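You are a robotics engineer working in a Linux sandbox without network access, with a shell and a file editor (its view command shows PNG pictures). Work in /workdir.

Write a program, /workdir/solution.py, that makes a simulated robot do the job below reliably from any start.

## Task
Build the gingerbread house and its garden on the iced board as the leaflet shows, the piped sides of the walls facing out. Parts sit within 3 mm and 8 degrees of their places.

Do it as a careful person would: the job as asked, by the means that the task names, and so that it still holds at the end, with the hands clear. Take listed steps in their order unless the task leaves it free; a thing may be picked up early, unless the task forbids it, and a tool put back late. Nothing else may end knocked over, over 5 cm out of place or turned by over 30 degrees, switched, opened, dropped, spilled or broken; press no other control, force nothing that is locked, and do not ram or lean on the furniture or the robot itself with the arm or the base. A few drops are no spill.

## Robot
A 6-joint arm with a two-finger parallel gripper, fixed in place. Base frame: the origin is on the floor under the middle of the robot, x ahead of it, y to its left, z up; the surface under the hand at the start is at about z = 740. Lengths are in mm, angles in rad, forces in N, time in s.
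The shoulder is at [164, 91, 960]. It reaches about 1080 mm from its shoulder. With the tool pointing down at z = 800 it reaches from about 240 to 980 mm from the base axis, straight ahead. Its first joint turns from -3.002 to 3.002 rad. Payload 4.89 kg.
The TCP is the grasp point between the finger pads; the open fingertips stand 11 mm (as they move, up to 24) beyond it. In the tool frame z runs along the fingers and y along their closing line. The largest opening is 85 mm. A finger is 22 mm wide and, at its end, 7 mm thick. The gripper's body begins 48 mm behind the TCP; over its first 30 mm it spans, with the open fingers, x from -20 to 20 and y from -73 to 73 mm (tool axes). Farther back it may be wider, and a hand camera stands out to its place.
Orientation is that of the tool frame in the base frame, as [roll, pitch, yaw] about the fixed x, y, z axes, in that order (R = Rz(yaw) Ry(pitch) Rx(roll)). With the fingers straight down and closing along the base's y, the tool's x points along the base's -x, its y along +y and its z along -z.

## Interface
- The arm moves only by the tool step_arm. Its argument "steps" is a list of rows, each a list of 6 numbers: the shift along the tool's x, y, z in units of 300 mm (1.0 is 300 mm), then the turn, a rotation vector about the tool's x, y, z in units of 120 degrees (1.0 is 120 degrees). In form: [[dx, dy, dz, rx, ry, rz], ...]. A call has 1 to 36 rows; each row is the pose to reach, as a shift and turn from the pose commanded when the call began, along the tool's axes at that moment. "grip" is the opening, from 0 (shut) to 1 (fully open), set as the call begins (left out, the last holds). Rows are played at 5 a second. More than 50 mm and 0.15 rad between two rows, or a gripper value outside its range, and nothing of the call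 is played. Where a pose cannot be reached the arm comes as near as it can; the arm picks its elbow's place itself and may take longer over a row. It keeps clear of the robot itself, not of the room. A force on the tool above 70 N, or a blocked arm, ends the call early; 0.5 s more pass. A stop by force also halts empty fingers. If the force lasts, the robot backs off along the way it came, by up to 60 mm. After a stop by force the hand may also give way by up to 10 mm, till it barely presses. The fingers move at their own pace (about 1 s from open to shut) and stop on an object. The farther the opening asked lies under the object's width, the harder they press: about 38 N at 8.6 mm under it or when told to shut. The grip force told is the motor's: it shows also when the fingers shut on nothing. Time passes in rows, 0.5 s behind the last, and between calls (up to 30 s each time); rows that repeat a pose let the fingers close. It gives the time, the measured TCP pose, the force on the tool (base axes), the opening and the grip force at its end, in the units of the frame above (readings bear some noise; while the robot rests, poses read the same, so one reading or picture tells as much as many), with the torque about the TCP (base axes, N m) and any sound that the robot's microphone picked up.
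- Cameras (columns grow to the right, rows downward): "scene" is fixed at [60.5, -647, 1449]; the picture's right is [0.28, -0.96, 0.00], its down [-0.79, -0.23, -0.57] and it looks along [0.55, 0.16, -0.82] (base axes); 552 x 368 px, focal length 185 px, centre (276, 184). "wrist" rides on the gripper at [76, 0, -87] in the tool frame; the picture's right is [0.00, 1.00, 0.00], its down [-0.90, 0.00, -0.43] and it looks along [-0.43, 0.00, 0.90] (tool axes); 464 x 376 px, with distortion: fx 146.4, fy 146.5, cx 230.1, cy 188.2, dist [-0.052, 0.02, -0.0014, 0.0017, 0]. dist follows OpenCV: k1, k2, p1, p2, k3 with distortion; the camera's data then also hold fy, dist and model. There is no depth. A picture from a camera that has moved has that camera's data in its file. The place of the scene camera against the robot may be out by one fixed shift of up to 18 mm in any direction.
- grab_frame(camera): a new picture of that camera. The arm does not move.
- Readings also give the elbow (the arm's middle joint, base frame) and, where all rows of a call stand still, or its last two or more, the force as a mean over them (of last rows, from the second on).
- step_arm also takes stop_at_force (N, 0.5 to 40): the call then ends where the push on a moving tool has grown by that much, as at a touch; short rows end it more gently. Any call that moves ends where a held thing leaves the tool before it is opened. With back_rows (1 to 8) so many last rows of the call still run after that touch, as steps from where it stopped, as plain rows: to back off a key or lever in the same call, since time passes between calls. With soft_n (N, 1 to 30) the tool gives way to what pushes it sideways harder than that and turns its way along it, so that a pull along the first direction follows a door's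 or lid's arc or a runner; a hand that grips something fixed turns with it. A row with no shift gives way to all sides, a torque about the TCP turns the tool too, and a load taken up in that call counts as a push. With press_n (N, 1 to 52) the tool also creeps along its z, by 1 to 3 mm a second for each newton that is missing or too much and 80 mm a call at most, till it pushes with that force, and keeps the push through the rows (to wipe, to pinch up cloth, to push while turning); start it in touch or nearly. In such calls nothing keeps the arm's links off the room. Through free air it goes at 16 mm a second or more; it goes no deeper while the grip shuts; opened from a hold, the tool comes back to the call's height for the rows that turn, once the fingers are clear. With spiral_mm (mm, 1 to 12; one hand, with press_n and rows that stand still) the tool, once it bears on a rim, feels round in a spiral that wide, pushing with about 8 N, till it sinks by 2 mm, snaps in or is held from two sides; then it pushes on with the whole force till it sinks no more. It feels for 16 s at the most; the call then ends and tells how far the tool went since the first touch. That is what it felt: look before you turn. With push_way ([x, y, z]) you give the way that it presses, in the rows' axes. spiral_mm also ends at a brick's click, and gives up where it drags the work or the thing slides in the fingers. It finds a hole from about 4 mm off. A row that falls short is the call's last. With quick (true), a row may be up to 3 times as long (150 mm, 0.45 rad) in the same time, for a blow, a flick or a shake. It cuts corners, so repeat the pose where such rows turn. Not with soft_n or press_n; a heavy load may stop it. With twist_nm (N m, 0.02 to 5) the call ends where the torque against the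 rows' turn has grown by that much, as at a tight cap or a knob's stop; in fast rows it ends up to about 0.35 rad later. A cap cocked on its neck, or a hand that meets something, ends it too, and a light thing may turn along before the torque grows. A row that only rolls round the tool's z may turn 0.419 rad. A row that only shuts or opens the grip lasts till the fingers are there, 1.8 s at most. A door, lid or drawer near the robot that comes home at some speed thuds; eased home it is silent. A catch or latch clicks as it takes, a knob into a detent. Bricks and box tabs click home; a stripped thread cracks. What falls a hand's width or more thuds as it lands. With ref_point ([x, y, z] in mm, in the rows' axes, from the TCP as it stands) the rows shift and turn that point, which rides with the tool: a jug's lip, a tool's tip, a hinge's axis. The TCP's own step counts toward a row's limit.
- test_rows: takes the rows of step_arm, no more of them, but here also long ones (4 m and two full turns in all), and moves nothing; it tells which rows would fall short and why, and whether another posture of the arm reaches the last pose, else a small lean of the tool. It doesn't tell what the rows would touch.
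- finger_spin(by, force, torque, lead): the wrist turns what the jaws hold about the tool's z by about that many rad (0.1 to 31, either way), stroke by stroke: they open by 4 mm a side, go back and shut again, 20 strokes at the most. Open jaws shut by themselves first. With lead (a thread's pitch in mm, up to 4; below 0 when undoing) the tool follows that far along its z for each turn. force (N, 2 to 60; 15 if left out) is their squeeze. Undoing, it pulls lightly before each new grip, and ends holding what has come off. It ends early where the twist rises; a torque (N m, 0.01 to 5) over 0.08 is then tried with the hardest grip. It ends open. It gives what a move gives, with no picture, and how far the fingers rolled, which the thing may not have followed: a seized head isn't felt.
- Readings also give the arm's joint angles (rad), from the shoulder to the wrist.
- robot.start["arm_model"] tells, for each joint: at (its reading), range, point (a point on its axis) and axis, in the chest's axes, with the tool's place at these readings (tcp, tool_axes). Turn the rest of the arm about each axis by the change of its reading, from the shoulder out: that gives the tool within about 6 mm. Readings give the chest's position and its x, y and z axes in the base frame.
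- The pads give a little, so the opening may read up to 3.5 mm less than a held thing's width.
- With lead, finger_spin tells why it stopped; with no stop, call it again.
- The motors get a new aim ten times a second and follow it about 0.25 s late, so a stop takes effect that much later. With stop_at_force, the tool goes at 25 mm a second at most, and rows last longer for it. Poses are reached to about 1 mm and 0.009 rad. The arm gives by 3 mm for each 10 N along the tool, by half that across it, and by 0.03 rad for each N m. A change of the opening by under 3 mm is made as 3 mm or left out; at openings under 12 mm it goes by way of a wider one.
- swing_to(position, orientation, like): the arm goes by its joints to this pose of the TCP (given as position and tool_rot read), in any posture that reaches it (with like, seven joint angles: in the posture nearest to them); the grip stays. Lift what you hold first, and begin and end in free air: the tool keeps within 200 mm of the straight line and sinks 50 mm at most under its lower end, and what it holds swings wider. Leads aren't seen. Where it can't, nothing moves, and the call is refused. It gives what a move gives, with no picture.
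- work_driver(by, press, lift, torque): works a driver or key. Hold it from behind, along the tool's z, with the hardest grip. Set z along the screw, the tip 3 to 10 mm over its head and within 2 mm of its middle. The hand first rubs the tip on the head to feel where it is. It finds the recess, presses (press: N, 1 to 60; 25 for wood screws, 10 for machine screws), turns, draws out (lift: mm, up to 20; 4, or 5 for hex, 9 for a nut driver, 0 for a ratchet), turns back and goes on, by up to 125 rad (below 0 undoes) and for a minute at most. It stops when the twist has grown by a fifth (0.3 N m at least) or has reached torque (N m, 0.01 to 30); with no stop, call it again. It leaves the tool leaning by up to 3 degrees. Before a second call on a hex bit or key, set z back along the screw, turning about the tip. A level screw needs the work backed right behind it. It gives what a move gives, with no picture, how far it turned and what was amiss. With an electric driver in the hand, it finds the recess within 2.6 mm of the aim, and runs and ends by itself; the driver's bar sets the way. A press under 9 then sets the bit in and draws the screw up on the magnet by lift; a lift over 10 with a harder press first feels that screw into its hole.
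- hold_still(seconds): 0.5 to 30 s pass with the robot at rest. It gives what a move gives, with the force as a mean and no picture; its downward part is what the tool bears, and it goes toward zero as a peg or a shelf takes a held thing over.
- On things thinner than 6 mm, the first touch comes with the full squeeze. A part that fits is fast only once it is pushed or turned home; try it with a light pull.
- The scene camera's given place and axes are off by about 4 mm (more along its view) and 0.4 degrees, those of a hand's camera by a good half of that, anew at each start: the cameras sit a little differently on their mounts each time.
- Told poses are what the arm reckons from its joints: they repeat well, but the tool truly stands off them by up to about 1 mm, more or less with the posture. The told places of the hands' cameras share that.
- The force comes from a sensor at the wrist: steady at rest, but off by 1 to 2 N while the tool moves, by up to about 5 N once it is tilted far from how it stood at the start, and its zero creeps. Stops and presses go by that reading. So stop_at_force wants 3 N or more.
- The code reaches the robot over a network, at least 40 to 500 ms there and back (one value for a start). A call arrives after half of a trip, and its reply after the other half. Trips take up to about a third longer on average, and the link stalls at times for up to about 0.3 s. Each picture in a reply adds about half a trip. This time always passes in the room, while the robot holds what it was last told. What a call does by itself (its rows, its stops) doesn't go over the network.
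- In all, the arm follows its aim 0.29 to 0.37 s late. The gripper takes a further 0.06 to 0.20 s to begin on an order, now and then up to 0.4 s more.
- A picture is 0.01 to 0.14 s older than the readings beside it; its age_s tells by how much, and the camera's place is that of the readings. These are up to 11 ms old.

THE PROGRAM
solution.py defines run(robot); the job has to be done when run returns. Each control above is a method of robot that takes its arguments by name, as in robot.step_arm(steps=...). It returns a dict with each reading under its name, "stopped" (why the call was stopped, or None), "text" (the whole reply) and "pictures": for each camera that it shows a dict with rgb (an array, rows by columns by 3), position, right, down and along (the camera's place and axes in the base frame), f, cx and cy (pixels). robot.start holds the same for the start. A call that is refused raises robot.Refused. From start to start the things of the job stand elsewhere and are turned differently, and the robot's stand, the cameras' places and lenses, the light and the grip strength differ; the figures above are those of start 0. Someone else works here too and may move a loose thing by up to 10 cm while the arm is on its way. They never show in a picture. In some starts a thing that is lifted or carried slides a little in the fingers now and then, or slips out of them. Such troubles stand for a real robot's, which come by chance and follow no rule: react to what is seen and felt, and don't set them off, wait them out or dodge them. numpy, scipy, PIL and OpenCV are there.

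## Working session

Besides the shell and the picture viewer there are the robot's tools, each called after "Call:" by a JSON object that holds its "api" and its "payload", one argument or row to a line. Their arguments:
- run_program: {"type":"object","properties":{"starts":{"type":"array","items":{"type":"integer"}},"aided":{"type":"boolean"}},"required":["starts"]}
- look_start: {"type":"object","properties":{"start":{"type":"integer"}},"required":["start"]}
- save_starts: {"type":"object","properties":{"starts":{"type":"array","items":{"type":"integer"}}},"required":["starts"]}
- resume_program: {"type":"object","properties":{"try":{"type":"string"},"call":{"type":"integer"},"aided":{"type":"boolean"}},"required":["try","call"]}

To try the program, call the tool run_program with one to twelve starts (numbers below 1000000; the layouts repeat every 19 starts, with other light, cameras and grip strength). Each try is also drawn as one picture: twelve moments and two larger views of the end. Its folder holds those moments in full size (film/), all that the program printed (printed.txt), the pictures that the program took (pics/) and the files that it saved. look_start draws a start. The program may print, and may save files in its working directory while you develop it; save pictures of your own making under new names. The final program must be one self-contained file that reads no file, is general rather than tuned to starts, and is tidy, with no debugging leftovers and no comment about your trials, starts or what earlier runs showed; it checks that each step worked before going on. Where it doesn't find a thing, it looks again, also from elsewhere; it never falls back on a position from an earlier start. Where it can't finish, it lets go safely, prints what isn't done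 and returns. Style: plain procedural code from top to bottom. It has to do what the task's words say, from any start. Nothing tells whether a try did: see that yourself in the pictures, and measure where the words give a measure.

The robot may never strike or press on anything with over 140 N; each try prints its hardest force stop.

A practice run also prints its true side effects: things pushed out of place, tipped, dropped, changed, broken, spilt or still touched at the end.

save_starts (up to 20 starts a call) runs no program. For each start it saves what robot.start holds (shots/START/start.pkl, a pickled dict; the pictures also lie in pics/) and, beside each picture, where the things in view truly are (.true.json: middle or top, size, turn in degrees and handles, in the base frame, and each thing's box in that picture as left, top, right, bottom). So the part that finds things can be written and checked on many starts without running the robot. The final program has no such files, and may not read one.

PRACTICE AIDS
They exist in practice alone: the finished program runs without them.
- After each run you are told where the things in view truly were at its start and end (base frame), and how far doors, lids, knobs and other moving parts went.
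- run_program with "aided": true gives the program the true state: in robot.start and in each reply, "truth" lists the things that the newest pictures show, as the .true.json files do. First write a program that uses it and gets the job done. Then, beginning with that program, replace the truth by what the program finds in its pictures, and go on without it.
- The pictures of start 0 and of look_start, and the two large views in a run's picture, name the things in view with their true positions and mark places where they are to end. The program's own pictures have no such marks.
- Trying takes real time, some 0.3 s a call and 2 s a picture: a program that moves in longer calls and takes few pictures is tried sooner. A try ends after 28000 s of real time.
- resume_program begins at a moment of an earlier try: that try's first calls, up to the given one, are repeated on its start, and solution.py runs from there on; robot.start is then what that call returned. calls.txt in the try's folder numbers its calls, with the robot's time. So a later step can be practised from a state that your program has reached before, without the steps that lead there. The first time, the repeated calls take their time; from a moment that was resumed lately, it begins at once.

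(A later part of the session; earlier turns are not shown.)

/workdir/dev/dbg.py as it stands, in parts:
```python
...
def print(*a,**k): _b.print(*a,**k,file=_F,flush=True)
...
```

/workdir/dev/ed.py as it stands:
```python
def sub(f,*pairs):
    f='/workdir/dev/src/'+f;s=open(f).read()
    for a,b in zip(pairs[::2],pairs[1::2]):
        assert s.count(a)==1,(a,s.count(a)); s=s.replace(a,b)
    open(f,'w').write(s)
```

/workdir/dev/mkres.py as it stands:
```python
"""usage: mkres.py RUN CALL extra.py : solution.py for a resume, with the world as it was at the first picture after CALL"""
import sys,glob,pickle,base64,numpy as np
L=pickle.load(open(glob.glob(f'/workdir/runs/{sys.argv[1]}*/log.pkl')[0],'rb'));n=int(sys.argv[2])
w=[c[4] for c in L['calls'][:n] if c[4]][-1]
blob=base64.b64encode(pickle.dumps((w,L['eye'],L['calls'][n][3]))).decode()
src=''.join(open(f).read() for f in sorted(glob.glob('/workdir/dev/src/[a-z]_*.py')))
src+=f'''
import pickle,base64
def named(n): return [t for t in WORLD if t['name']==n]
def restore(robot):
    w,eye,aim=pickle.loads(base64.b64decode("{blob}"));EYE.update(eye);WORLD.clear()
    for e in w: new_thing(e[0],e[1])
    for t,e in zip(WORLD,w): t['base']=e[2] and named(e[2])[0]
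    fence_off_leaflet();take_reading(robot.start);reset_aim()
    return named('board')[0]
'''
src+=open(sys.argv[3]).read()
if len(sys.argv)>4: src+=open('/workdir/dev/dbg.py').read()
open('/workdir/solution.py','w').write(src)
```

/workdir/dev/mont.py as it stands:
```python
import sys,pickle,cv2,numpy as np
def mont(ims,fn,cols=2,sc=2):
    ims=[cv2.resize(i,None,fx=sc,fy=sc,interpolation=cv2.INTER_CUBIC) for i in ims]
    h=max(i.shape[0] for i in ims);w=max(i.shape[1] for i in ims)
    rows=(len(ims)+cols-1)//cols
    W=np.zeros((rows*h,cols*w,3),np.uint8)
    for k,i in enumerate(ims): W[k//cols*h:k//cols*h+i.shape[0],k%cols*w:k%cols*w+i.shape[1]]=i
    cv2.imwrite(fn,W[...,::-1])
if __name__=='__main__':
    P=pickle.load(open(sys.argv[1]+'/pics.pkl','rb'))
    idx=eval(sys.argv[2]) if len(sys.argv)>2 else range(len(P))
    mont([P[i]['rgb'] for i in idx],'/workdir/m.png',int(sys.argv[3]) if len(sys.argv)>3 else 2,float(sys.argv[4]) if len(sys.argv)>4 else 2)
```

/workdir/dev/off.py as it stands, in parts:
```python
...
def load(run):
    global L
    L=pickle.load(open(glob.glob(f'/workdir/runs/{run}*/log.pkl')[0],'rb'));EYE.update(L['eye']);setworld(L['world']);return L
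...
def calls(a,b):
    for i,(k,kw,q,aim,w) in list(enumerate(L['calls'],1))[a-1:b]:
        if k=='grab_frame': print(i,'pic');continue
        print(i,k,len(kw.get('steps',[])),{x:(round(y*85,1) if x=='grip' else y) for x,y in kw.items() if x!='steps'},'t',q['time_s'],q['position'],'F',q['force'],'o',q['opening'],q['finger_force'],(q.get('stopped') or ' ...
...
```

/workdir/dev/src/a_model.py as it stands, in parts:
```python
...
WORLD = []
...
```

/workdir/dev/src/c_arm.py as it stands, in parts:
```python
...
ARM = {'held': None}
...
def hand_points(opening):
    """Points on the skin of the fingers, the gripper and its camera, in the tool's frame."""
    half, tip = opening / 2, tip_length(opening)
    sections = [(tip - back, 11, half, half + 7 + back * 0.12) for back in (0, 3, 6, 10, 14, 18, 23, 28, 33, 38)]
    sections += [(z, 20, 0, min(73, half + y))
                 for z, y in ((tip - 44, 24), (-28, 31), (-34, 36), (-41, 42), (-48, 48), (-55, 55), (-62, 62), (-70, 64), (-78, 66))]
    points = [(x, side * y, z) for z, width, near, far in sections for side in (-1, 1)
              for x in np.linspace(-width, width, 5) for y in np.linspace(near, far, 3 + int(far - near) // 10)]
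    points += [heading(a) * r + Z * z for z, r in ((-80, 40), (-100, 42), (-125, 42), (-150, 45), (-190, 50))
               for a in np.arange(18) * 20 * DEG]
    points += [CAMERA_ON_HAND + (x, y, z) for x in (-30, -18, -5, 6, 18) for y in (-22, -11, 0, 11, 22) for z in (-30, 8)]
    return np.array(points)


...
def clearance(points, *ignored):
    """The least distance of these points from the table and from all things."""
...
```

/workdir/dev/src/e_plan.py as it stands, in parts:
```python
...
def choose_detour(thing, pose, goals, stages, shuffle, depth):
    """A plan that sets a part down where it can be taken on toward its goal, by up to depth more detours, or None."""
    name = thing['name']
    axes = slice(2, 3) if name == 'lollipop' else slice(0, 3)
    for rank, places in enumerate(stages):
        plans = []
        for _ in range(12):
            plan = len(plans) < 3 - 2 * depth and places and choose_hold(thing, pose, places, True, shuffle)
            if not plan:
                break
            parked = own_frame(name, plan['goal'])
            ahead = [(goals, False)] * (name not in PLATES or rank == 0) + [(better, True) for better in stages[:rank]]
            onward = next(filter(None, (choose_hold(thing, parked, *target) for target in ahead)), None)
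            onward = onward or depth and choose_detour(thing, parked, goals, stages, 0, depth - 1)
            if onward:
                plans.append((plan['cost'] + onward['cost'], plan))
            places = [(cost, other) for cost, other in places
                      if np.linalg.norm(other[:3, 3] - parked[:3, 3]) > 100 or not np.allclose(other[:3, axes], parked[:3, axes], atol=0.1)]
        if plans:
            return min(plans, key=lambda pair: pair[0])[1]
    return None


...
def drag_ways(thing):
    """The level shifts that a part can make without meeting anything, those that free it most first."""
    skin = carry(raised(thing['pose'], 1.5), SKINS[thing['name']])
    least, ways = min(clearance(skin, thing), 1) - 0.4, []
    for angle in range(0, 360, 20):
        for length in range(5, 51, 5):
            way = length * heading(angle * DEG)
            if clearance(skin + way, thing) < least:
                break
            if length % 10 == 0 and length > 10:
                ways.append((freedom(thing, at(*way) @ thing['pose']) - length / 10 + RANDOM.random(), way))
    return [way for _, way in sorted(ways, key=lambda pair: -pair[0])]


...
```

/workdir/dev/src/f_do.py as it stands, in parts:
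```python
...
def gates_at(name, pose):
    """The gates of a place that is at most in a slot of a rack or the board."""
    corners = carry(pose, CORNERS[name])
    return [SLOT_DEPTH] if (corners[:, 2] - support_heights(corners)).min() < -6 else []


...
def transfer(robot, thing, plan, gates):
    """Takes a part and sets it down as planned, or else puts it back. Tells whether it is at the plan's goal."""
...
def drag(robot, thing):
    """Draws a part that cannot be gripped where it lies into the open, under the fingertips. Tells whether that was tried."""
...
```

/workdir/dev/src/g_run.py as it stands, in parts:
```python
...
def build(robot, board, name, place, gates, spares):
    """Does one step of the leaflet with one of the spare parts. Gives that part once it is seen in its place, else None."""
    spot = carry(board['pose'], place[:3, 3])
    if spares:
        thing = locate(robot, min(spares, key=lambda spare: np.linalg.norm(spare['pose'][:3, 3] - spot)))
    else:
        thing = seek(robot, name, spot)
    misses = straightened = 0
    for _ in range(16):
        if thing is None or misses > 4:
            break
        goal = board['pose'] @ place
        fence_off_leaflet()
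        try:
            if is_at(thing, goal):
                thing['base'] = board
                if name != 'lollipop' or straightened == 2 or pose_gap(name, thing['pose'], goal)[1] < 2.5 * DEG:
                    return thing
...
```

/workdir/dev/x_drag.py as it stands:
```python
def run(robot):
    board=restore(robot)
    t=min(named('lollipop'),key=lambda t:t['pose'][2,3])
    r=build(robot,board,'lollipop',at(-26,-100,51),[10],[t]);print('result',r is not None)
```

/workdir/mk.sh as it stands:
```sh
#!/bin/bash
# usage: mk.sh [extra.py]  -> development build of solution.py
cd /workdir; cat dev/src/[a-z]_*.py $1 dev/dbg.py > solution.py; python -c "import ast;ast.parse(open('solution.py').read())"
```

View /workdir/m.png

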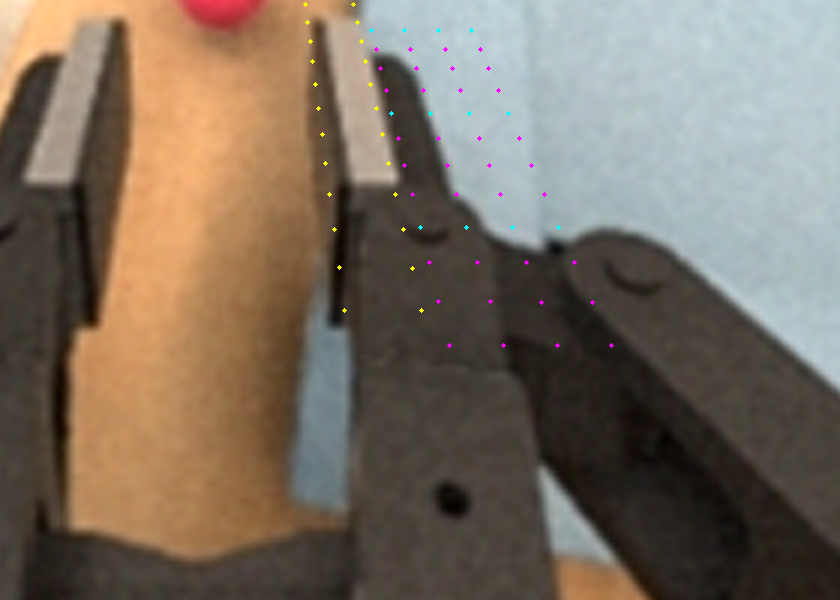

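```bash
cd /workdir && python - <<'E'
exec(open('dev/ed.py').read())
sub('c_arm.py','''    sections = [(tip - back, 11, half, half + 7 + back * 0.12) for back in (0, 3, 6, 10, 14, 18, 23, 28, 33, 38)]
''','''    sections = [(tip - back, 11, half, half + 7) for back in (0, 3, 6, 10, 14, 18, 23, 28, 33, 38)]
    sections += [(tip - back, 7.5, half + 7, half + y)
                 for back, y in ((4, 9.5), (6.5, 12), (9, 13.5), (13, 14), (18, 14), (23, 14), (28, 14.5), (33, 15), (38, 18))]
''')
E
python dev/t_plan.py 022_start235 019_start199 019_start200 033_start253 033_start260 019_start196 2>&1 | cut -c1-130;  python dev/mkres.py 033_start253 419 dev/x_drag.py dbg
```

```text
/workdir/dev/t_plan.py:18: RuntimeWarning: invalid value encountered in arccos
  print(name,'%.1fs'%(time.time()-t0),'tilt %.0f'%np.degrees(np.arccos(thing['pose'][2,2])),'direct' if d else 'DETOUR',p and 'cos
## 022_start235
wall 0.3s tilt 0 direct cost 1.7 w 6 tips [ 0.  0. 31.] appr [ 0.  0. -1.] lean 0->0
wall 0.0s tilt 0 direct cost 1.9 w 6 tips [ 0.  0. 31.] appr [ 0.  0. -1.] lean 0->0
window gable 0.2s tilt 0 direct cost 1.9 w 6 tips [ 0.  0. 55.] appr [ 0.  0. -1.] lean 0->0
doorway gable 0.2s tilt 0 direct cost 1.8 w 6 tips [ 0.  0. 55.] appr [ 0.  0. -1.] lean 0->0
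door 0.8s tilt 0 direct cost 3.8 w 6 tips [-6.   0.  26.7] appr [ 0.  0. -1.] lean 0->0
roof 0.1s tilt 20 direct cost 12.8 w 18 tips [ 0.   5.4 12.1] appr [ 0.    0.42 -0.91] lean 5->15
roof 0.2s tilt 0 direct cost 7.6 w 66 tips [0.  0.  1.2] appr [ 0.  0. -1.] lean 0->40
ridge 1.1s tilt 0 direct cost 5.4 w 6 tips [ 0.   0.  23.5] appr [ 0.  0. -1.] lean 0->0
chimney 0.1s tilt 0 direct cost 1.0 w 22 tips [0. 0. 0.] appr [ 0.  0. -1.] lean 0->0
forked tree 0.2s tilt 0 direct cost 2.0 w 6 tips [ 0.  0. 35.] appr [ 0.  0. -1.] lean 0->0
forked tree 0.1s tilt 0 direct cost 2.2 w 6 tips [ 0.  0. 35.] appr [ 0.  0. -1.] lean 0->0
pointed tree 1.1s tilt 0 direct cost 5.5 w 6 tips [ 0.   0.  62.5] appr [ 0.  0. -1.] lean 0->0
pointed tree 1.0s tilt 0 direct cost 5.5 w 6 tips [ 0.   0.  62.5] appr [ 0.  0. -1.] lean 0->0
snowman 0.2s tilt 0 direct cost 1.9 w 6 tips [ 0.  0. 28.] appr [ 0.  0. -1.] lean 0->0
man 0.2s tilt 0 direct cost 2.1 w 6 tips [ 0.   0.  38.3] appr [ 0.  0. -1.] lean 0->0
man 0.0s tilt 0 direct cost 1.9 w 6 tips [ 0.   0.  32.3] appr [ 0.  0. -1.] lean 0->0
lollipop 0.3s tilt 1 direct cost 3.1 w 18 tips [ -0.1  -0.  -12. ] appr [-0.01 -0.   -1.  ] lean 0->1
lollipop 0.5s tilt 80 direct cost 14.1 w 18 tips [-1.9 -0.4 -7.2] appr [-0.13 -0.77 -0.62] lean 30->51
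fence 0.2s tilt 0 direct cost 3.1 w 6 tips [ 0.  0. 15.] appr [ 0.  0. -1.] lean 0->0
fence 0.1s tilt 0 direct cost 3.1 w 6 tips [ 0.  0. 15.] appr [ 0.  0. -1.] lean 0->0
## 019_start199
roof 0.7s tilt 12 direct cost 13.1 w 18 tips [-1.4  5.3 12.1] appr [-0.11  0.41 -0.91] lean 15->17
roof 0.1s tilt 0 direct cost 7.6 w 66 tips [0.  0.  1.2] appr [ 0.  0. -1.] lean 0->40
chimney 0.0s tilt 0 direct cost 1.1 w 22 tips [0. 0. 0.] appr [ 0.  0. -1.] lean 0->0
lollipop 5.1s tilt 125 DETOUR cost 12.8 w 18 tips [0.  0.7 8. ] appr [ 0.   -0.82  0.57] lean nan->45
lollipop 0.5s tilt 80 direct cost 12.5 w 18 tips [-0.  -0.3 -7.4] appr [-0.   -0.77 -0.64] lean 30->50
lollipop 0.5s tilt 1 direct cost 3.1 w 18 tips [  0.   -0.2 -12. ] appr [ 0.   -0.02 -1.  ] lean 0->1
## 019_start200
roof 0.1s tilt 0 direct cost 7.6 w 66 tips [0.  0.  1.2] appr [ 0.  0. -1.] lean 0->40
roof 1.0s tilt 0 direct cost 13.5 w 18 tips [ 0.  -5.4 12.1] appr [ 0.   -0.42 -0.91] lean 25->15
chimney 0.1s tilt 0 direct cost 1.1 w 22 tips [0. 0. 0.] appr [ 0.  0. -1.] lean 0->0
lollipop 0.4s tilt 80 direct cost 12.4 w 18 tips [-0.  -0.3 -7.4] appr [-0.   -0.77 -0.64] lean 30->50
lollipop 8.5s tilt 80 DETOUR None
## 033_start253
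roof 0.1s tilt 0 direct cost 7.6 w 66 tips [0.  0.  1.2] appr [ 0.  0. -1.] lean 0->40
roof 0.1s tilt 0 direct cost 7.6 w 66 tips [0.  0.  1.2] appr [ 0.  0. -1.] lean 0->40
chimney 1.1s tilt 90 DETOUR cost 3.7 w 20 tips [4. 0. 4.] appr [ 1.  0. -0.] lean 0->0
chimney 0.1s tilt 90 direct cost 9.0 w 20 tips [-0.4  0.   4.4] appr [ 0.71  0.   -0.71] lean 45->45
lollipop 0.5s tilt 80 direct cost 12.4 w 18 tips [-0.  -0.3 -7.4] appr [-0.   -0.77 -0.64] lean 30->50
lollipop 8.1s tilt 80 DETOUR None
## 033_start260
roof 0.2s tilt 0 direct cost 7.6 w 66 tips [0.  0.  1.2] appr [ 0.  0. -1.] lean 0->40
roof 0.1s tilt 0 direct cost 7.6 w 66 tips [0.  0.  1.2] appr [ 0.  0. -1.] lean 0->40
chimney 1.8s tilt 90 DETOUR cost 3.0 w 22 tips [0. 4. 4.] appr [ 0.  1. -0.] lean 0->0
chimney 0.1s tilt 90 direct cost 7.3 w 22 tips [ 0.  -0.4  4.3] appr [ 0.    0.82 -0.57] lean 35->55
lollipop 0.6s tilt 80 direct cost 12.4 w 18 tips [-0.  -0.3 -7.4] appr [-0.   -0.77 -0.64] lean 30->50
lollipop 10.5s tilt 108 DETOUR cost 15.8 w 18 tips [ 4.9 -2.3  6. ] appr [ 0.   -0.95  0.31] lean 0->41
lollipop 0.4s tilt 80 direct cost 12.5 w 18 tips [ 0.  -0.3 -7.4] appr [ 0.   -0.77 -0.64] lean 30->50
## 019_start196
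roof 0.1s tilt 0 direct cost 7.6 w 66 tips [0.  0.  1.2] appr [ 0.  0. -1.] lean 0->40
roof 0.1s tilt 0 direct cost 7.6 w 66 tips [0.  0.  1.2] appr [ 0.  0. -1.] lean 0->40
chimney 1.2s tilt 90 DETOUR cost 3.7 w 20 tips [4. 0. 4.] appr [ 1.  0. -0.] lean 0->0
chimney 0.1s tilt 90 direct cost 9.0 w 20 tips [-0.4  0.   4.4] appr [ 0.71  0.   -0.71] lean 45->45
lollipop 0.5s tilt 80 direct cost 12.4 w 18 tips [ 0.  -0.3 -7.4] appr [ 0.   -0.77 -0.64] lean 30->50
lollipop 8.3s tilt 80 DETOUR None
```

```bash
cd /workdir && python - <<'E'
exec(open('dev/ed.py').read())
sub('g_run.py','''                if not plan:
                    misses += 1 if drag(robot, thing) else 3
                elif transfer(robot, thing, plan, gates if last else gates_at(name, plan['goal'])):
                    thing['base'] = board if last else None
                else:
                    misses += 1
''','''                if (not plan or misses == 2) and drag(robot, thing):
                    misses += 1
                elif plan and transfer(robot, thing, plan, gates if last else gates_at(name, plan['goal'])):
                    thing['base'] = board if last else None
                else:
                    misses += 1 if plan else 3
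''','if thing is None or misses > 4:','if thing is None or misses > 5:','for _ in range(16):','for _ in range(20):')
sub('e_plan.py','''    least, ways = min(clearance(skin, thing), 1) - 0.4, []
''','''    least, ways = np.clip(clearance(skin, thing), -2, 1) - 0.4, []
''')
E
python dev/mkres.py 033_start253 419 dev/x_drag.py dbg
cat > dev/x_inject.py <<'E'

# ======== practice only: lets go of some parts in mid-carry, to exercise the recovery
_R=np.random.default_rng();_INJ={'left':None,'had':[]}
_take0,_play0=take,play
def take(robot,thing,plan):
    _INJ['left']=None;r=_take0(robot,thing,plan);key=(thing['name'],len([t for t in WORLD if t['base'] and t['base']['name']=='board']))
    if r and key not in _INJ['had']:
        _INJ['had'].append(key)
        if _R.random()<0.3: _INJ['left']=int(_R.integers(5,24))
    return r
def play(robot,poses,free=False,**o):
    k=_INJ['left']
    if k is None or not ARM['held']: return _play0(robot,poses,free,**o)
    if k>=len(poses) and 'stop_at_force' not in o:
        _INJ['left']-=len(poses);return _play0(robot,poses,free,**o)
    _INJ['left']=None
    if 'stop_at_force' in o: k=0
    k=max(0,k-2)
    if k: _play0(robot,poses[:k],False,**o)
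    _play0(robot,(poses[k:]+poses[-1:]*3)[:4] if 'stop_at_force' not in o else [ARM['aim']]*3,False,grip=min(1,(ARM['opening']+7)/85))
    raise Dropped
E
```

```text
(no output)
```

Call:
{"api": "resume_program", "payload": {
  "try": "033_start253",
  "call": 419
}}

```text
start 253: the program ran to its end; ended at 840 s after 28 calls; force stops 0; side effects: none; picture: runs/035_start253/film.png
truly, at the start (base frame, mm): iced board middle [469.0, -363.0, 750.0], turned -135.0 degrees; biscuit door middle [639.0, -161.0, 769.0], turned -126.0 degrees; ridge biscuit middle [120.0, -563.0, 762.0], turned -133.0 degrees; biscuit chimney middle [855.0, -179.0, 751.0], turned 152.0 degrees; iced snowman middle [262.0, -482.0, 775.0], turned -133.0 degrees; biscuit wall middle [775.0, -68.0, 777.0], turned -126.0 degrees; doorway gable middle [820.0, -107.0, 789.0], turned -126.0 degrees; roof biscuit middle [641.0, 45.0, 764.0], turned 1.0 degrees; forked tree half middle [741.0, -216.0, 779.0], turned -126.0 degrees; pointed tree half middle [693.0, -181.0, 784.0], turned -126.0 degrees; gingerbread man middle [677.0, -108.0, 778.0], turned -126.0 degrees; biscuit fence middle [736.0, -27.0, 763.0], turned -126.0 degrees; pink lollipop middle [546.0, -21.0, 746.0], turned -46.0 degrees; biscuit wall middle [198.0, -634.0, 777.0], turned -133.0 degrees; window gable middle [245.0, -671.0, 789.0], turned -133.0 degrees; roof biscuit middle [78.0, -524.0, 764.0], turned -133.0 degrees
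truly, at the end (base frame, mm): iced board middle [469.0, -363.0, 750.0], turned -135.0 degrees; biscuit door middle [446.0, -366.0, 775.0], turned 135.0 degrees; ridge biscuit middle [504.0, -398.0, 851.0], turned -45.0 degrees; biscuit chimney middle [505.0, -399.0, 872.0], turned -135.0 degrees; iced snowman middle [368.0, -420.0, 781.0], turned -135.0 degrees; roof biscuit middle [530.0, -372.0, 836.0], turned -45.0 degrees; forked tree half middle [589.0, -327.0, 785.0], turned -135.0 degrees; pointed tree half middle [589.0, -328.0, 800.0], turned 135.0 degrees; gingerbread man middle [490.0, -278.0, 784.0], turned -135.0 degrees; biscuit fence middle [736.0, -27.0, 763.0], turned -126.0 degrees; pink lollipop middle [416.0, -274.0, 775.0], turned 99.0 degrees; roof biscuit middle [478.0, -425.0, 836.0], turned -45.0 degrees; forked tree half middle [433.0, -483.0, 785.0], turned -135.0 degrees; pointed tree half middle [433.0, -484.0, 800.0], turned -45.0 degrees; gingerbread man middle [394.0, -374.0, 784.0], turned -135.0 degrees; biscuit fence middle [151.0, -604.0, 763.0], turned -133.0 degrees
NOPLAN-loll drag-loll | result True
calls 28 real 94 cpu 15
```

```bash
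cd /workdir && ./mk.sh dev/x_inject.py
```

```text
(no output)
```

Call:
{"api": "run_program", "payload": {
  "starts": [266,267,269,271,274,277],
  "aided": true
}}

```text
start 266: the program ran to its end; ended at 2011 s after 886 calls; force stops 0; side effects: none; picture: runs/036_start266/film.png
truly, at the start (base frame, mm): iced board middle [433.0, -540.0, 750.0], turned -135.0 degrees; biscuit door middle [557.0, -359.0, 769.0], turned -135.0 degrees; ridge biscuit middle [94.0, -732.0, 762.0], turned -135.0 degrees; biscuit chimney middle [513.0, -218.0, 771.0], turned -63.0 degrees; iced snowman middle [239.0, -656.0, 775.0], turned -135.0 degrees; biscuit wall middle [706.0, -289.0, 777.0], turned -135.0 degrees; doorway gable middle [745.0, -335.0, 789.0], turned -135.0 degrees; roof biscuit middle [620.0, -137.0, 764.0], turned -4.0 degrees; forked tree half middle [649.0, -430.0, 779.0], turned -135.0 degrees; pointed tree half middle [607.0, -388.0, 784.0], turned -135.0 degrees; gingerbread man middle [603.0, -313.0, 778.0], turned -135.0 degrees; biscuit fence middle [674.0, -243.0, 763.0], turned -135.0 degrees; pink lollipop middle [445.0, -310.0, 746.0], turned -118.0 degrees; biscuit wall middle [169.0, -805.0, 777.0], turned -135.0 degrees; window gable middle [215.0, -844.0, 789.0], turned -135.0 degrees; roof biscuit middle [49.0, -653.0, 764.0], turned 24.0 degrees
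truly, at the end (base frame, mm): iced board middle [433.0, -540.0, 750.0], turned -135.0 degrees; biscuit door middle [410.0, -543.0, 775.0], turned 135.0 degrees; ridge biscuit middle [468.0, -575.0, 851.0], turned -45.0 degrees; biscuit chimney middle [469.0, -574.0, 872.0], turned -135.0 degrees; iced snowman middle [333.0, -597.0, 781.0], turned -135.0 degrees; biscuit wall middle [496.0, -548.0, 783.0], turned 135.0 degrees; doorway gable middle [440.0, -545.0, 805.0], turned -135.0 degrees; roof biscuit middle [496.0, -548.0, 836.0], turned -45.0 degrees; forked tree half middle [554.0, -504.0, 785.0], turned 45.0 degrees; pointed tree half middle [554.0, -505.0, 800.0], turned 135.0 degrees; gingerbread man middle [455.0, -455.0, 784.0], turned -135.0 degrees; biscuit fence middle [431.0, -402.0, 769.0], turned -135.0 degrees; pink lollipop middle [344.0, -487.0, 775.0], turned -45.0 degrees; biscuit wall middle [442.0, -601.0, 783.0], turned 135.0 degrees; window gable middle [498.0, -603.0, 805.0], turned 45.0 degrees; roof biscuit middle [442.0, -601.0, 836.0], turned -45.0 degrees
-wall det-wall DROP-roof seek-roof DROP-fork seek-fork det-fork unconf-fork det-fork DROP-fork seek-fork det-fork det-fork DROP-fork seek-fork det-fork DROP-fork seek-fork det-fork det-fork DROP-poin seek-poin det-poin DROP-loll seek-loll det-loll str DROP-fenc seek-fenc det-fenc DROP-fenc seek-fenc | The house and its garden are built.
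calls 886 real 2723 cpu 345

start 267: the program ran to its end; ended at 3723 s after 2021 calls; force stops 0; side effects: none; picture: runs/036_start267/film.png
truly, at the start (base frame, mm): iced board middle [469.0, -504.0, 750.0], turned -135.0 degrees; biscuit door middle [597.0, -323.0, 769.0], turned -139.0 degrees; ridge biscuit middle [117.0, -701.0, 762.0], turned -139.0 degrees; biscuit chimney middle [527.0, -285.0, 771.0], turned -87.0 degrees; iced snowman middle [266.0, -636.0, 775.0], turned -139.0 degrees; biscuit wall middle [750.0, -263.0, 777.0], turned -139.0 degrees; doorway gable middle [786.0, -311.0, 789.0], turned -139.0 degrees; roof biscuit middle [680.0, -130.0, 764.0], turned 160.0 degrees; forked tree half middle [684.0, -400.0, 779.0], turned -139.0 degrees; pointed tree half middle [645.0, -355.0, 784.0], turned -139.0 degrees; gingerbread man middle [646.0, -281.0, 778.0], turned -139.0 degrees; biscuit fence middle [721.0, -215.0, 763.0], turned -139.0 degrees; pink lollipop middle [471.0, -234.0, 746.0], turned 170.0 degrees; biscuit wall middle [186.0, -780.0, 777.0], turned -139.0 degrees; window gable middle [229.0, -822.0, 789.0], turned -139.0 degrees; roof biscuit middle [64.0, -650.0, 764.0], turned -161.0 degrees
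truly, at the end (base frame, mm): iced board middle [469.0, -504.0, 750.0], turned -135.0 degrees; biscuit door middle [446.0, -508.0, 775.0], turned 135.0 degrees; ridge biscuit middle [505.0, -539.0, 851.0], turned -45.0 degrees; biscuit chimney middle [505.0, -539.0, 872.0], turned -136.0 degrees; iced snowman middle [368.0, -562.0, 781.0], turned -135.0 degrees; biscuit wall middle [531.0, -512.0, 783.0], turned 135.0 degrees; doorway gable middle [476.0, -511.0, 805.0], turned -135.0 degrees; roof biscuit middle [531.0, -513.0, 836.0], turned 135.0 degrees; forked tree half middle [588.0, -469.0, 785.0], turned -135.0 degrees; pointed tree half middle [588.0, -469.0, 800.0], turned 135.0 degrees; gingerbread man middle [490.0, -419.0, 784.0], turned -135.0 degrees; biscuit fence middle [465.0, -366.0, 769.0], turned -135.0 degrees; pink lollipop middle [415.0, -414.0, 775.0], turned 110.0 degrees; biscuit wall middle [478.0, -566.0, 783.0], turned -45.0 degrees; window gable middle [533.0, -567.0, 805.0], turned 45.0 degrees; roof biscuit middle [477.0, -565.0, 836.0], turned 135.0 degrees
poin det-poin FAIL-poin det-poin DROP-poin seek-poin det-poin DROP-poin seek-poin det-poin DROP-poin seek-poin det-poin det-poin DROP-poin seek-poin det-poin DROP-poin seek-poin det-poin DROP-poin seek-poin det-poin DROP-poin seek-poin det-poin det-poin det-poin det-poin DROP-poin seek-poin det-poin | The house and its garden are built.
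calls 2021 real 5194 cpu 675

start 269: the program ran to its end; ended at 3095 s after 1489 calls; force stops 0; side effects: none; picture: runs/036_start269/film.png
truly, at the start (base frame, mm): iced board middle [426.0, -474.0, 750.0], turned -46.0 degrees; biscuit door middle [555.0, -298.0, 769.0], turned -135.0 degrees; ridge biscuit middle [91.0, -643.0, 762.0], turned -138.0 degrees; biscuit chimney middle [508.0, -213.0, 771.0], turned 49.0 degrees; iced snowman middle [240.0, -577.0, 775.0], turned -138.0 degrees; biscuit wall middle [703.0, -226.0, 777.0], turned -135.0 degrees; doorway gable middle [742.0, -272.0, 789.0], turned -135.0 degrees; roof biscuit middle [586.0, -145.0, 764.0], turned 99.0 degrees; forked tree half middle [647.0, -368.0, 779.0], turned -135.0 degrees; pointed tree half middle [604.0, -326.0, 784.0], turned -135.0 degrees; gingerbread man middle [600.0, -252.0, 778.0], turned -135.0 degrees; biscuit fence middle [671.0, -180.0, 763.0], turned -135.0 degrees; pink lollipop middle [432.0, -249.0, 762.0], turned -34.0 degrees; biscuit wall middle [161.0, -722.0, 777.0], turned -138.0 degrees; window gable middle [205.0, -763.0, 789.0], turned -138.0 degrees; roof biscuit middle [94.0, -540.0, 764.0], turned 135.0 degrees
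truly, at the end (base frame, mm): iced board middle [426.0, -474.0, 750.0], turned -46.0 degrees; ridge biscuit middle [462.0, -439.0, 851.0], turned -137.0 degrees; biscuit chimney middle [447.0, -422.0, 861.0], turned 134.0 degrees; iced snowman middle [483.0, -576.0, 781.0], turned -44.0 degrees; biscuit wall middle [488.0, -467.0, 783.0], turned 44.0 degrees; doorway gable middle [433.0, -467.0, 805.0], turned -46.0 degrees; roof biscuit middle [525.0, -545.0, 794.0], turned -56.0 degrees; forked tree half middle [547.0, -510.0, 785.0], turned 134.0 degrees; pointed tree half middle [547.0, -511.0, 800.0], turned -136.0 degrees; gingerbread man middle [342.0, -451.0, 784.0], turned 134.0 degrees; biscuit fence middle [288.0, -476.0, 769.0], turned 135.0 degrees; pink lollipop middle [336.0, -525.0, 775.0], turned 66.0 degrees; window gable middle [491.0, -412.0, 805.0], turned 134.0 degrees; roof biscuit middle [436.0, -413.0, 836.0], turned -136.0 degrees; forked tree half middle [393.0, -354.0, 785.0], turned -46.0 degrees; pointed tree half middle [394.0, -354.0, 800.0], turned -136.0 degrees
-door det-door det-door drag-door NOPLAN-door drag-door NOPLAN-door drag-door NOPLAN-door drag-door FAIL-door seek-chim-NONE FAIL-chim det-door det-door det-door DROP-door seek-door det-door nopeck-door det-door drag-door det-door det-door det-door det-door det-door det-door seek-chim-NONE FAIL-chim | Not in place: chimney
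calls 1489 real 4349 cpu 582

start 271: the program ran to its end; ended at 1452 s after 619 calls; force stops 0; side effects: none; picture: runs/036_start271/film.png
truly, at the start (base frame, mm): iced board middle [551.0, -604.0, 750.0], turned -135.0 degrees; biscuit door middle [628.0, -359.0, 769.0], turned -135.0 degrees; ridge biscuit middle [156.0, -742.0, 762.0], turned -135.0 degrees; biscuit chimney middle [540.0, -241.0, 771.0], turned -22.0 degrees; biscuit wall middle [776.0, -288.0, 777.0], turned -135.0 degrees; doorway gable middle [815.0, -334.0, 789.0], turned -135.0 degrees; roof biscuit middle [666.0, -144.0, 764.0], turned -99.0 degrees; forked tree half middle [720.0, -430.0, 779.0], turned -135.0 degrees; pointed tree half middle [677.0, -387.0, 784.0], turned -135.0 degrees; gingerbread man middle [674.0, -313.0, 778.0], turned -135.0 degrees; biscuit fence middle [745.0, -243.0, 763.0], turned -135.0 degrees; biscuit wall middle [230.0, -817.0, 777.0], turned -135.0 degrees; window gable middle [276.0, -856.0, 789.0], turned -135.0 degrees; roof biscuit middle [69.0, -712.0, 764.0], turned 148.0 degrees; forked tree half middle [371.0, -760.0, 779.0], turned -135.0 degrees; pointed tree half middle [329.0, -718.0, 784.0], turned -135.0 degrees
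truly, at the end (base frame, mm): iced board middle [551.0, -604.0, 750.0], turned -135.0 degrees; biscuit door middle [528.0, -608.0, 775.0], turned 135.0 degrees; ridge biscuit middle [586.0, -640.0, 851.0], turned -46.0 degrees; biscuit chimney middle [586.0, -639.0, 872.0], turned -135.0 degrees; iced snowman middle [450.0, -660.0, 781.0], turned -135.0 degrees; doorway gable middle [559.0, -611.0, 805.0], turned -136.0 degrees; roof biscuit middle [612.0, -613.0, 836.0], turned -46.0 degrees; forked tree half middle [672.0, -569.0, 785.0], turned -135.0 degrees; pointed tree half middle [673.0, -570.0, 800.0], turned 135.0 degrees; gingerbread man middle [573.0, -519.0, 784.0], turned -135.0 degrees; biscuit fence middle [549.0, -466.0, 769.0], turned -136.0 degrees; pink lollipop middle [499.0, -515.0, 775.0], turned -5.0 degrees; window gable middle [614.0, -669.0, 805.0], turned 45.0 degrees; roof biscuit middle [560.0, -667.0, 836.0], turned 134.0 degrees; forked tree half middle [515.0, -723.0, 785.0], turned -135.0 degrees; pointed tree half middle [515.0, -724.0, 800.0], turned -45.0 degrees
DROP-wall seek-wall det-wall DROP-chim seek-chim NOPLAN-loll drag-loll DROP-loll seek-loll det-loll DROP-fenc seek-fenc det-fenc DROP-fenc seek-fenc det-fenc | The house and its garden are built.
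calls 619 real 1875 cpu 184

start 274: the program ran to its end; ended at 1325 s after 580 calls; force stops 0; side effects: none; picture: runs/036_start274/film.png
truly, at the start (base frame, mm): iced board middle [439.0, -403.0, 750.0], turned -138.0 degrees; biscuit door middle [566.0, -185.0, 769.0], turned -142.0 degrees; ridge biscuit middle [80.0, -594.0, 762.0], turned -137.0 degrees; biscuit chimney middle [683.0, -308.0, 751.0], turned -64.0 degrees; iced snowman middle [227.0, -525.0, 775.0], turned -137.0 degrees; biscuit wall middle [722.0, -133.0, 777.0], turned -142.0 degrees; doorway gable middle [755.0, -183.0, 789.0], turned -142.0 degrees; roof biscuit middle [585.0, -38.0, 764.0], turned 176.0 degrees; forked tree half middle [649.0, -266.0, 779.0], turned -142.0 degrees; pointed tree half middle [612.0, -219.0, 784.0], turned -142.0 degrees; gingerbread man middle [617.0, -145.0, 778.0], turned -142.0 degrees; biscuit fence middle [695.0, -83.0, 763.0], turned -142.0 degrees; pink lollipop middle [510.0, -90.0, 769.0], turned -142.0 degrees; biscuit wall middle [151.0, -671.0, 777.0], turned -137.0 degrees; window gable middle [196.0, -711.0, 789.0], turned -137.0 degrees; roof biscuit middle [57.0, -516.0, 764.0], turned 55.0 degrees
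truly, at the end (base frame, mm): iced board middle [439.0, -403.0, 750.0], turned -138.0 degrees; ridge biscuit middle [472.0, -440.0, 851.0], turned -48.0 degrees; biscuit chimney middle [472.0, -440.0, 872.0], turned -138.0 degrees; iced snowman middle [335.0, -456.0, 781.0], turned -138.0 degrees; doorway gable middle [445.0, -410.0, 805.0], turned -138.0 degrees; roof biscuit middle [500.0, -415.0, 836.0], turned 132.0 degrees; forked tree half middle [560.0, -374.0, 785.0], turned -138.0 degrees; pointed tree half middle [561.0, -374.0, 800.0], turned 132.0 degrees; gingerbread man middle [464.0, -319.0, 784.0], turned -138.0 degrees; biscuit fence middle [442.0, -265.0, 769.0], turned -138.0 degrees; pink lollipop middle [393.0, -312.0, 775.0], turned -175.0 degrees; window gable middle [499.0, -470.0, 805.0], turned 42.0 degrees; roof biscuit middle [444.0, -466.0, 836.0], turned 132.0 degrees; forked tree half middle [397.0, -521.0, 785.0], turned -138.0 degrees; pointed tree half middle [397.0, -521.0, 800.0], turned -48.0 degrees; gingerbread man middle [363.0, -411.0, 784.0], turned -138.0 degrees
DROP-ridg seek-ridg det-ridg miss-ridg det-ridg det-chim DROP-loll seek-loll str str DROP-loll seek-loll str str DROP-fenc seek-fenc | The house and its garden are built.
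calls 580 real 1767 cpu 155

start 277: the program ran to its end; ended at 1277 s after 643 calls; force stops 0; side effects: none; picture: runs/036_start277/film.png
truly, at the start (base frame, mm): iced board middle [513.0, -407.0, 750.0], turned -131.0 degrees; ridge biscuit middle [170.0, -621.0, 762.0], turned -131.0 degrees; biscuit chimney middle [535.0, -140.0, 771.0], turned -44.0 degrees; iced snowman middle [310.0, -538.0, 775.0], turned -131.0 degrees; biscuit wall middle [780.0, -137.0, 777.0], turned -133.0 degrees; doorway gable middle [820.0, -182.0, 789.0], turned -133.0 degrees; roof biscuit middle [651.0, -71.0, 764.0], turned 39.0 degrees; forked tree half middle [728.0, -280.0, 779.0], turned -133.0 degrees; pointed tree half middle [684.0, -239.0, 784.0], turned -133.0 degrees; biscuit fence middle [747.0, -92.0, 763.0], turned -133.0 degrees; biscuit wall middle [249.0, -690.0, 777.0], turned -131.0 degrees; window gable middle [298.0, -726.0, 789.0], turned -131.0 degrees; roof biscuit middle [133.0, -527.0, 764.0], turned 138.0 degrees; forked tree half middle [387.0, -625.0, 779.0], turned -131.0 degrees; pointed tree half middle [342.0, -585.0, 784.0], turned -131.0 degrees; gingerbread man middle [267.0, -586.0, 778.0], turned -131.0 degrees
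truly, at the end (base frame, mm): iced board middle [513.0, -407.0, 750.0], turned -131.0 degrees; biscuit door middle [490.0, -412.0, 775.0], turned 139.0 degrees; ridge biscuit middle [551.0, -441.0, 851.0], turned -41.0 degrees; biscuit chimney middle [551.0, -440.0, 872.0], turned -131.0 degrees; iced snowman middle [416.0, -472.0, 781.0], turned -131.0 degrees; doorway gable middle [520.0, -414.0, 805.0], turned 49.0 degrees; roof biscuit middle [575.0, -412.0, 836.0], turned -41.0 degrees; forked tree half middle [630.0, -364.0, 785.0], turned -131.0 degrees; pointed tree half middle [631.0, -364.0, 800.0], turned 139.0 degrees; gingerbread man middle [528.0, -322.0, 784.0], turned -131.0 degrees; biscuit fence middle [500.0, -271.0, 769.0], turned -131.0 degrees; pink lollipop middle [455.0, -322.0, 775.0], turned 95.0 degrees; roof biscuit middle [527.0, -469.0, 836.0], turned 139.0 degrees; forked tree half middle [486.0, -530.0, 785.0], turned -131.0 degrees; pointed tree half middle [486.0, -530.0, 800.0], turned -41.0 degrees; gingerbread man middle [438.0, -425.0, 784.0], turned -131.0 degrees
DROP-wind seek-wind DROP-door seek-door det-door DROP-fork seek-fork det-fork nopeck-loll NOPLAN-loll drag-loll DROP-fenc seek-fenc | The house and its garden are built.
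calls 643 real 1898 cpu 201
```

```bash
cd /workdir && for r in 266 267 269; do grep EVENTS runs/036_start$r/log.txt | sed 's/seek-[a-z]* //g' | tr ' ' '\n' | uniq -c | awk '{printf "%s%s ",$2,($1>1?"x"$1:"")}'; echo; echo; done; cat > dev/ev.sh <<'E'
#!/bin/bash
# usage: ev.sh run from to : event lines between two call numbers
grep -v -E "     fit|sightings|coverage|piping|choose_plan|  ! " /workdir/runs/$1*/log.txt | awk -v a=$2 -v b=$3 '{if(match($0,/@[0-9]+/)) n=substr($0,RSTART+1,RLENGTH-1)+0; else if($1=="=====") n=$NF+0; if(n>=a&&n<=b) print}' | sed 's/ yaw / /g;s/ tilt /\//g;s/ cpu [0-9]*//;s/opening //;s/  */ /g;s/\([0-9][0-9]\)\.[0-9]/\1/g;s/ -> ([^)]*)//' | cut -c1-${4:-140}
E
chmod +x dev/ev.sh; grep "=====" runs/036_start269/log.txt | awk '{printf "%s@%s ",$2,$NF}'
```

```text
EVENTS DROP-wallx2 NOPLAN-wall drag-wall NOPLAN-wall drag-wall det-wall drag-wall det-wallx2 DROP-roof DROP-fork det-fork unconf-fork det-fork DROP-fork det-forkx2 DROP-fork det-fork DROP-fork det-forkx2 DROP-poin det-poin DROP-loll det-loll str DROP-fenc det-fenc DROP-fenc seek-fenc 

EVENTS DROP-doorx2 det-door DROP-chim DROP-poin det-poinx3 miss-poin det-poinx2 DROP-poin det-poinx3 drag-poin det-poin DROP-poin det-poinx2 DROP-poin det-poin DROP-poin det-poinx4 DROP-poin det-poinx2 miss-poin det-poin miss-poin FAIL-poin DROP-loll nopeck-lollx2 drag-loll strx2 det-poinx2 DROP-poin det-poin DROP-poin det-poin DROP-poin det-poin DROP-poin det-poin DROP-poin det-poin DROP-poin det-poin DROP-poin det-poin DROP-poin det-poin DROP-poin det-poin DROP-poin det-poin DROP-poin det-poin DROP-poin det-poin DROP-poin det-poin DROP-poin det-poin DROP-poin det-poinx3 DROP-poin det-poin FAIL-poin det-poin DROP-poin det-poin DROP-poin det-poin DROP-poin det-poinx2 DROP-poin det-poin DROP-poin det-poin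 DROP-poin det-poin DROP-poin det-poinx4 DROP-poin det-poin 

EVENTS DROP-wall det-wall DROP-door det-doorx2 nopeck-door det-doorx2 miss-door det-door drag-door det-doorx2 miss-door det-doorx2 nopeck-door FAIL-door DROP-roof DROP-chim seek-chim-NONE FAIL-chim DROP-fork DROP-man det-man det-loll det-door miss-door det-doorx2 drag-door NOPLAN-door drag-door NOPLAN-door drag-door NOPLAN-door drag-door FAIL-door seek-chim-NONE FAIL-chim det-doorx3 DROP-door det-door nopeck-door det-door drag-door det-doorx6 seek-chim-NONE FAIL-chim 

wall@52 wall@71 window@129 doorway@148 door@167 roof@480 roof@503 ridge@539 chimney@558 forked@606 forked@626 pointed@650 pointed@670 snowman@690 man@710 man@769 lollipop@788 lollipop@807 fence@841 fence@860 door@890 chimney@989 door@1029 chimney@1391 
```

View /workdir/runs/036_start269/film/11_3095s.png

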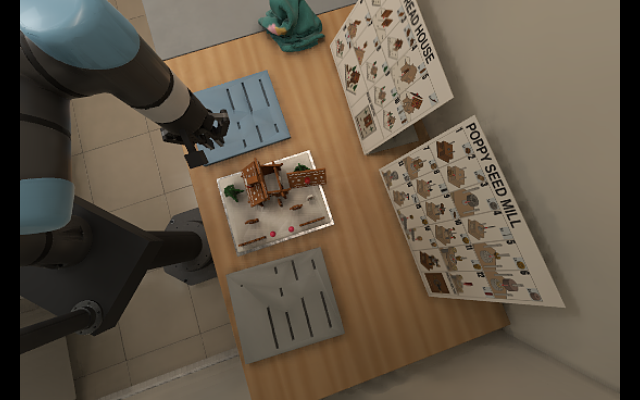

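```bash
cd /workdir && dev/ev.sh 036_start269 167 345 | grep -v -E "seek@|sink@" | head -60; echo ...; dev/ev.sh 036_start269 1290 1490 | grep -v -E "seek@" | tail -32
```

```text
 build@167: done [1.2 0.1] 
===== door 167
 plan@171 cost 3.8 w 6 tool (550,-302,795 45/180) goal (429,-497,750 -135/0.0) [10]
 take@175: 5.6 force 25 
 DROP-door (466,-435,944 44/179)
 examine@191: door (520,-345,743 44/90) None
 plan@191 cost 11 w 50 tool (538,-362,762 44/180) goal (371,-489,763 14/90) []
 take@195: 49 force 8.1 
 examine@212: door (373,-489,763 -165/90) None
 plan@212 cost 13 w 24 tool (383,-530,786 104/135) goal (204,-762,744 -138/0.0) [10]
 take@216: 23 force 7.3 
 peck@276: nopeck-door 
 examine@290: door (372,-492,763 -165/90) None
 plan@290 cost 13 w 24 tool (383,-532,786 104/135) goal (204,-761,744 -137/0.0) [10]
 take@294: 23 force 7.5 
 examine@312: door (203,-758,759 42/91) None
 plan@312 cost 11 w 50 tool (227,-770,779 -138/176) goal (372,-490,763 14/90) []
 take@319: miss-door 
 examine@327: door (201,-756,757 41/90) None
 choose_drag@327: (217,-774,784 100/180) [-3.47 19 0. ] 
 drag@332: drag-door 
 examine@340: door (197,-736,757 -137/90) None
 plan@340 cost 12 w 50 tool (214,-754,776 42/180) goal (372,-490,763 -165/90) []
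 take@344: 49 force 6.8 
...
 examine@1292: door (246,-609,757 37/90) None
 plan@1292 cost 13 w 24 tool (271,-643,780 127/135) goal (89,-642,744 -137/0.0) [10]
 take@1296: 23 force 8.3 
 sink@1304: 8.3 xy [ 0.1 -0.3] 
 examine@1314: door (95,-647,757 -137/90) None
 plan@1314 cost 9.5 w 50 tool (78,-629,776 -137/180) goal (60,-626,757 162/90) []
 take@1318: 49 force 7.5 
 examine@1335: door (94,-648,757 42/90) None
 plan@1335 cost 9.7 w 50 tool (77,-630,776 42/180) goal (49,-619,757 -48/90) []
 take@1339: 49 force 8.1 
 sink@1346: -0.1 xy [-0.5 0. ] 
 examine@1356: door (49,-620,757 131/90) None
 plan@1356 cost 13 w 24 tool (80,-591,780 41/135) goal (90,-642,744 -138/0.0) [10]
 take@1360: 23 force 7.4 
 sink@1365: -0.5 xy [0.2 0.4] 
 examine@1375: door (91,-643,744 41/1.2) grey rack
 plan@1375 cost 4.7 w 6 tool (81,-651,792 -137/164) goal (428,-497,750 44/0.0) [10]
 take@1379: 5.6 force 24 
 sink@1385: -0.2 xy [0.2 0.1] 
 build@1391: done [0.7 0. ]
===== chimney 1391
 examine@1403: chimney None None 
 examine@1415: chimney None None
 examine@1423: chimney None None
 examine@1435: chimney None None 
 examine@1447: chimney None None
 examine@1455: chimney None None 
 examine@1476: chimney None None
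 build@1480: FAIL-chim
 disturbed@1488: none
Not in place: chimney
EVENTS DROP-wall seek-wall det-wall DROP-door seek-door det-door det-door nopeck-door det-door det-door miss-door det-door drag-door det-doo
```

```bash
cd /workdir && sed -n '/plan@1314/,/examine@1335/p' runs/036_start269/log.txt | grep -v -E "sightings|coverage" | cut -c1-170 | head -14; python - <<'E'
exec(open('/workdir/dev/off.py').read())
load('036_start269');calls(1317,1329)
for n in (1320,1322):
    print(n,[ (t['name'],t.get('middle'),t.get('turn')) for t in L['calls'][n-1][2].get('truth',[]) if 'door' in t['name']])
print(L['calls'][1319][2]['truth'][0] if 'truth' in L['calls'][1319][2] else L['calls'][1320][2].keys())
E
dev/ev.sh 036_start267 600 900 | grep -v -E "seek@" | head -36
```

```text
  choose_plan@1314: det-door cpu 10
  plan@1314 cost 9.5 w 50 tool (78.2,-629.5,776.4 yaw -137.7 tilt 180.0) -> (68.3,-603.1,776.4 yaw 162.0 tilt 180.0) goal (60.7,-626.7,757.0 yaw 162.0 tilt 90.0) []
  take@1318: opening 49.2 force 7.5 
     fit door [1321] share 0.67 d [-0.7  0.4 -0.  -0.1 -0.1  1.3] (61.4,-627.1,801.4 yaw 162.1 tilt 90.1)
     fit grey rack [1321] share 0.89 d [-0.5  0.1 -0.  -0.   0.  -0. ] (165.9,-643.3,740.0 yaw -138.0 tilt 0.0)
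     fit door [1323] share 0.49 d [ 0.   0.7 -0.  -0.2  0.   2. ] (96.2,-646.5,800.7 yaw -137.9 tilt 90.0)
     fit grey rack [1323] share 0.83 d [ 0.7 -0.8 -0.   0.   0.  -0. ] (164.9,-643.1,740.0 yaw -138.0 tilt 0.0)
     fit door [1328, 1330] share 0.59 d [ 6.   1.1  0.3  2.9 -6.8  9.9] (94.2,-648.3,763.4 yaw -153.4 tilt 97.3)
     fit door [1328, 1330] share 0.60 d [ 5.1 -0.9  0.9 -1.  -0.7  3.6] (65.2,-608.9,753.2 yaw 41.1 tilt 88.9)
     fit door [1328, 1330] share 0.79 d [ 0.  -0.8 -0.  -1.7 -0.1  2.8] (94.2,-648.8,757.0 yaw 42.5 tilt 90.6)
     fit door [1328, 1330] share 0.52 d [ 0.   1.5  0.7  3.1  0.2 -3. ] (61.2,-612.5,755.8 yaw -137.8 tilt 88.1)
     fit door [1328, 1330, 1333, 1335] share 0.80 d [ 0.4 -0.3  0.1 -0.5 -0.2  6.7] (94.4,-648.5,757.4 yaw 42.5 tilt 91.1)
     fit door [1328, 1330, 1333, 1335] share 0.79 d [ 0.1 -0.  -0.1 -0.  -0.2 -0. ] (94.5,-648.5,757.0 yaw 42.8 tilt 90.0)
     fit door [1328, 1330, 1333, 1335] share 0.54 d [ 0.   0.9  0.2  2.8 -0.5 -6.9] (60.8,-612.2,755.6 yaw -137.2 tilt 86.6)
1317 step_arm 10 {'stop_at_force': 5} t 2719.9 [77.8, -629.2, 775.9] F [-0.1, -0.1, -0.1] o 59.2 0.1 
1318 step_arm 3 {'grip': np.float64(45.9)} t 2721.7 [77.8, -629.2, 776.1] F [-0.2, -0.2, 0.2] o 49.2 7.5 
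1319 step_arm 3 {} t 2723.0 [77.8, -629.3, 792.5] F [0.1, 0.1, -1.2] o 49.2 7.4 
1320 step_arm 14 {} t 2726.6 [68.0, -603.1, 820.0] F [-0.2, 0.1, -0.5] o 49.2 7.5 
1321 pic
1322 step_arm 14 {} t 2730.4 [76.4, -630.8, 819.5] F [-0.1, 0.2, -0.8] o 49.2 7.3 
1323 pic
1324 step_arm 18 {'stop_at_force': 4} t 2734.6 [76.5, -631.0, 776.6] F [0.0, 0.2, -0.2] o 49.2 6.9 stopped in row 17: the force on the tool changed b
1325 step_arm 3 {'grip': np.float64(58.7)} t 2736.2 [76.5, -631.0, 776.7] F [-0.1, 0.3, -0.4] o 58.8 0.1 
1326 step_arm 3 {} t 2737.5 [75.0, -632.5, 816.8] F [-0.4, 0.4, -1.4] o 58.8 0.0 
1327 step_arm 14 {} t 2741.1 [90.2, -722.9, 828.0] F [-0.3, 0.6, -0.9] o 58.8 0.1 
1328 pic
1329 step_arm 25 {} t 2747.0 [70.6, -535.9, 828.0] F [0.2, 0.0, -0.7] o 58.8 0.2 
1320 [('biscuit door', None, None), ('doorway gable', None, None)]
1322 [('biscuit door', None, None), ('doorway gable', None, None)]
{'name': 'iced board', 'centre': [426.0, -474.0, 750.0], 'size': [320.0, 260.0, 20.0], 'yaw': -46.0, 'tilt': 0, 'foot_top_z': [740.0, 760.0]}
 take@600: 34 force 8.5 
 sink@607: -1.8 xy [ 0.7 -0.4] 
 examine@617: pointed tree (616,-127,757 -139/90) None
 plan@617 cost 14 w 35 tool (649,-165,779 131/135) goal (748,-264,744 -138/0.0) [10]
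 take@621: 33 force 5.5 
 DROP-poin (650,-165,795 130/135)
 examine@635: pointed tree (615,-125,757 -139/90) None
 plan@635 cost 15 w 35 tool (648,-164,779 130/135) goal (748,-264,744 -138/0.0) [10]
 take@639: 34 force 7.2 
 DROP-poin (717,-231,876 134/148)
 examine@654: pointed tree (713,-270,757 71/90) None
 plan@654 cost 11 w 47 tool (740,-279,776 161/180) goal (629,-195,757 161/90) []
 take@658: 46 force 6.8 
 sink@663: -0.4 xy [-0.2 0.1] 
 examine@673: pointed tree (629,-195,757 161/90) None
 plan@673 cost 15 w 35 tool (646,-144,778 -108/128) goal (748,-263,744 41/0.0) [10]
 take@677: 34 force 9.0 
 sink@685: 7.4 xy [0.1 0.4] 
 examine@695: pointed tree (747,-261,757 -139/90) None
 plan@695 cost 11 w 35 tool (779,-298,778 131/180) goal (616,-125,757 -139/90) []
 take@699: 34 force 7.5 
 sink@706: -1.0 xy [ 0.1 -0.2] 
 examine@716: pointed tree (615,-127,757 41/90) None
 plan@716 cost 13 w 35 tool (648,-165,779 131/135) goal (748,-264,744 41/0.0) [10]
 take@720: 34 force 6.7 
 DROP-poin (649,-166,795 131/135)
 examine@734: pointed tree (608,-127,757 -131/90) None
 plan@734 cost 15 w 35 tool (647,-160,779 138/135) goal (748,-264,744 -138/0.0) [10]
 take@738: 34 force 9.0 
 sink@748: 8.5 xy [ 0.2 -0.3] 
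 examine@758: pointed tree (748,-260,757 40/90) None
 plan@758 cost 11 w 47 tool (767,-282,778 130/180) goal (650,-194,757 -168/90) []
 take@766: miss-poin 
 examine@774: pointed tree (753,-255,757 -139/90) None
 plan@774 cost 11 w 47 tool (772,-277,778 130/180) goal (650,-194,757 11/90) []
 take@781: miss-poin 
```

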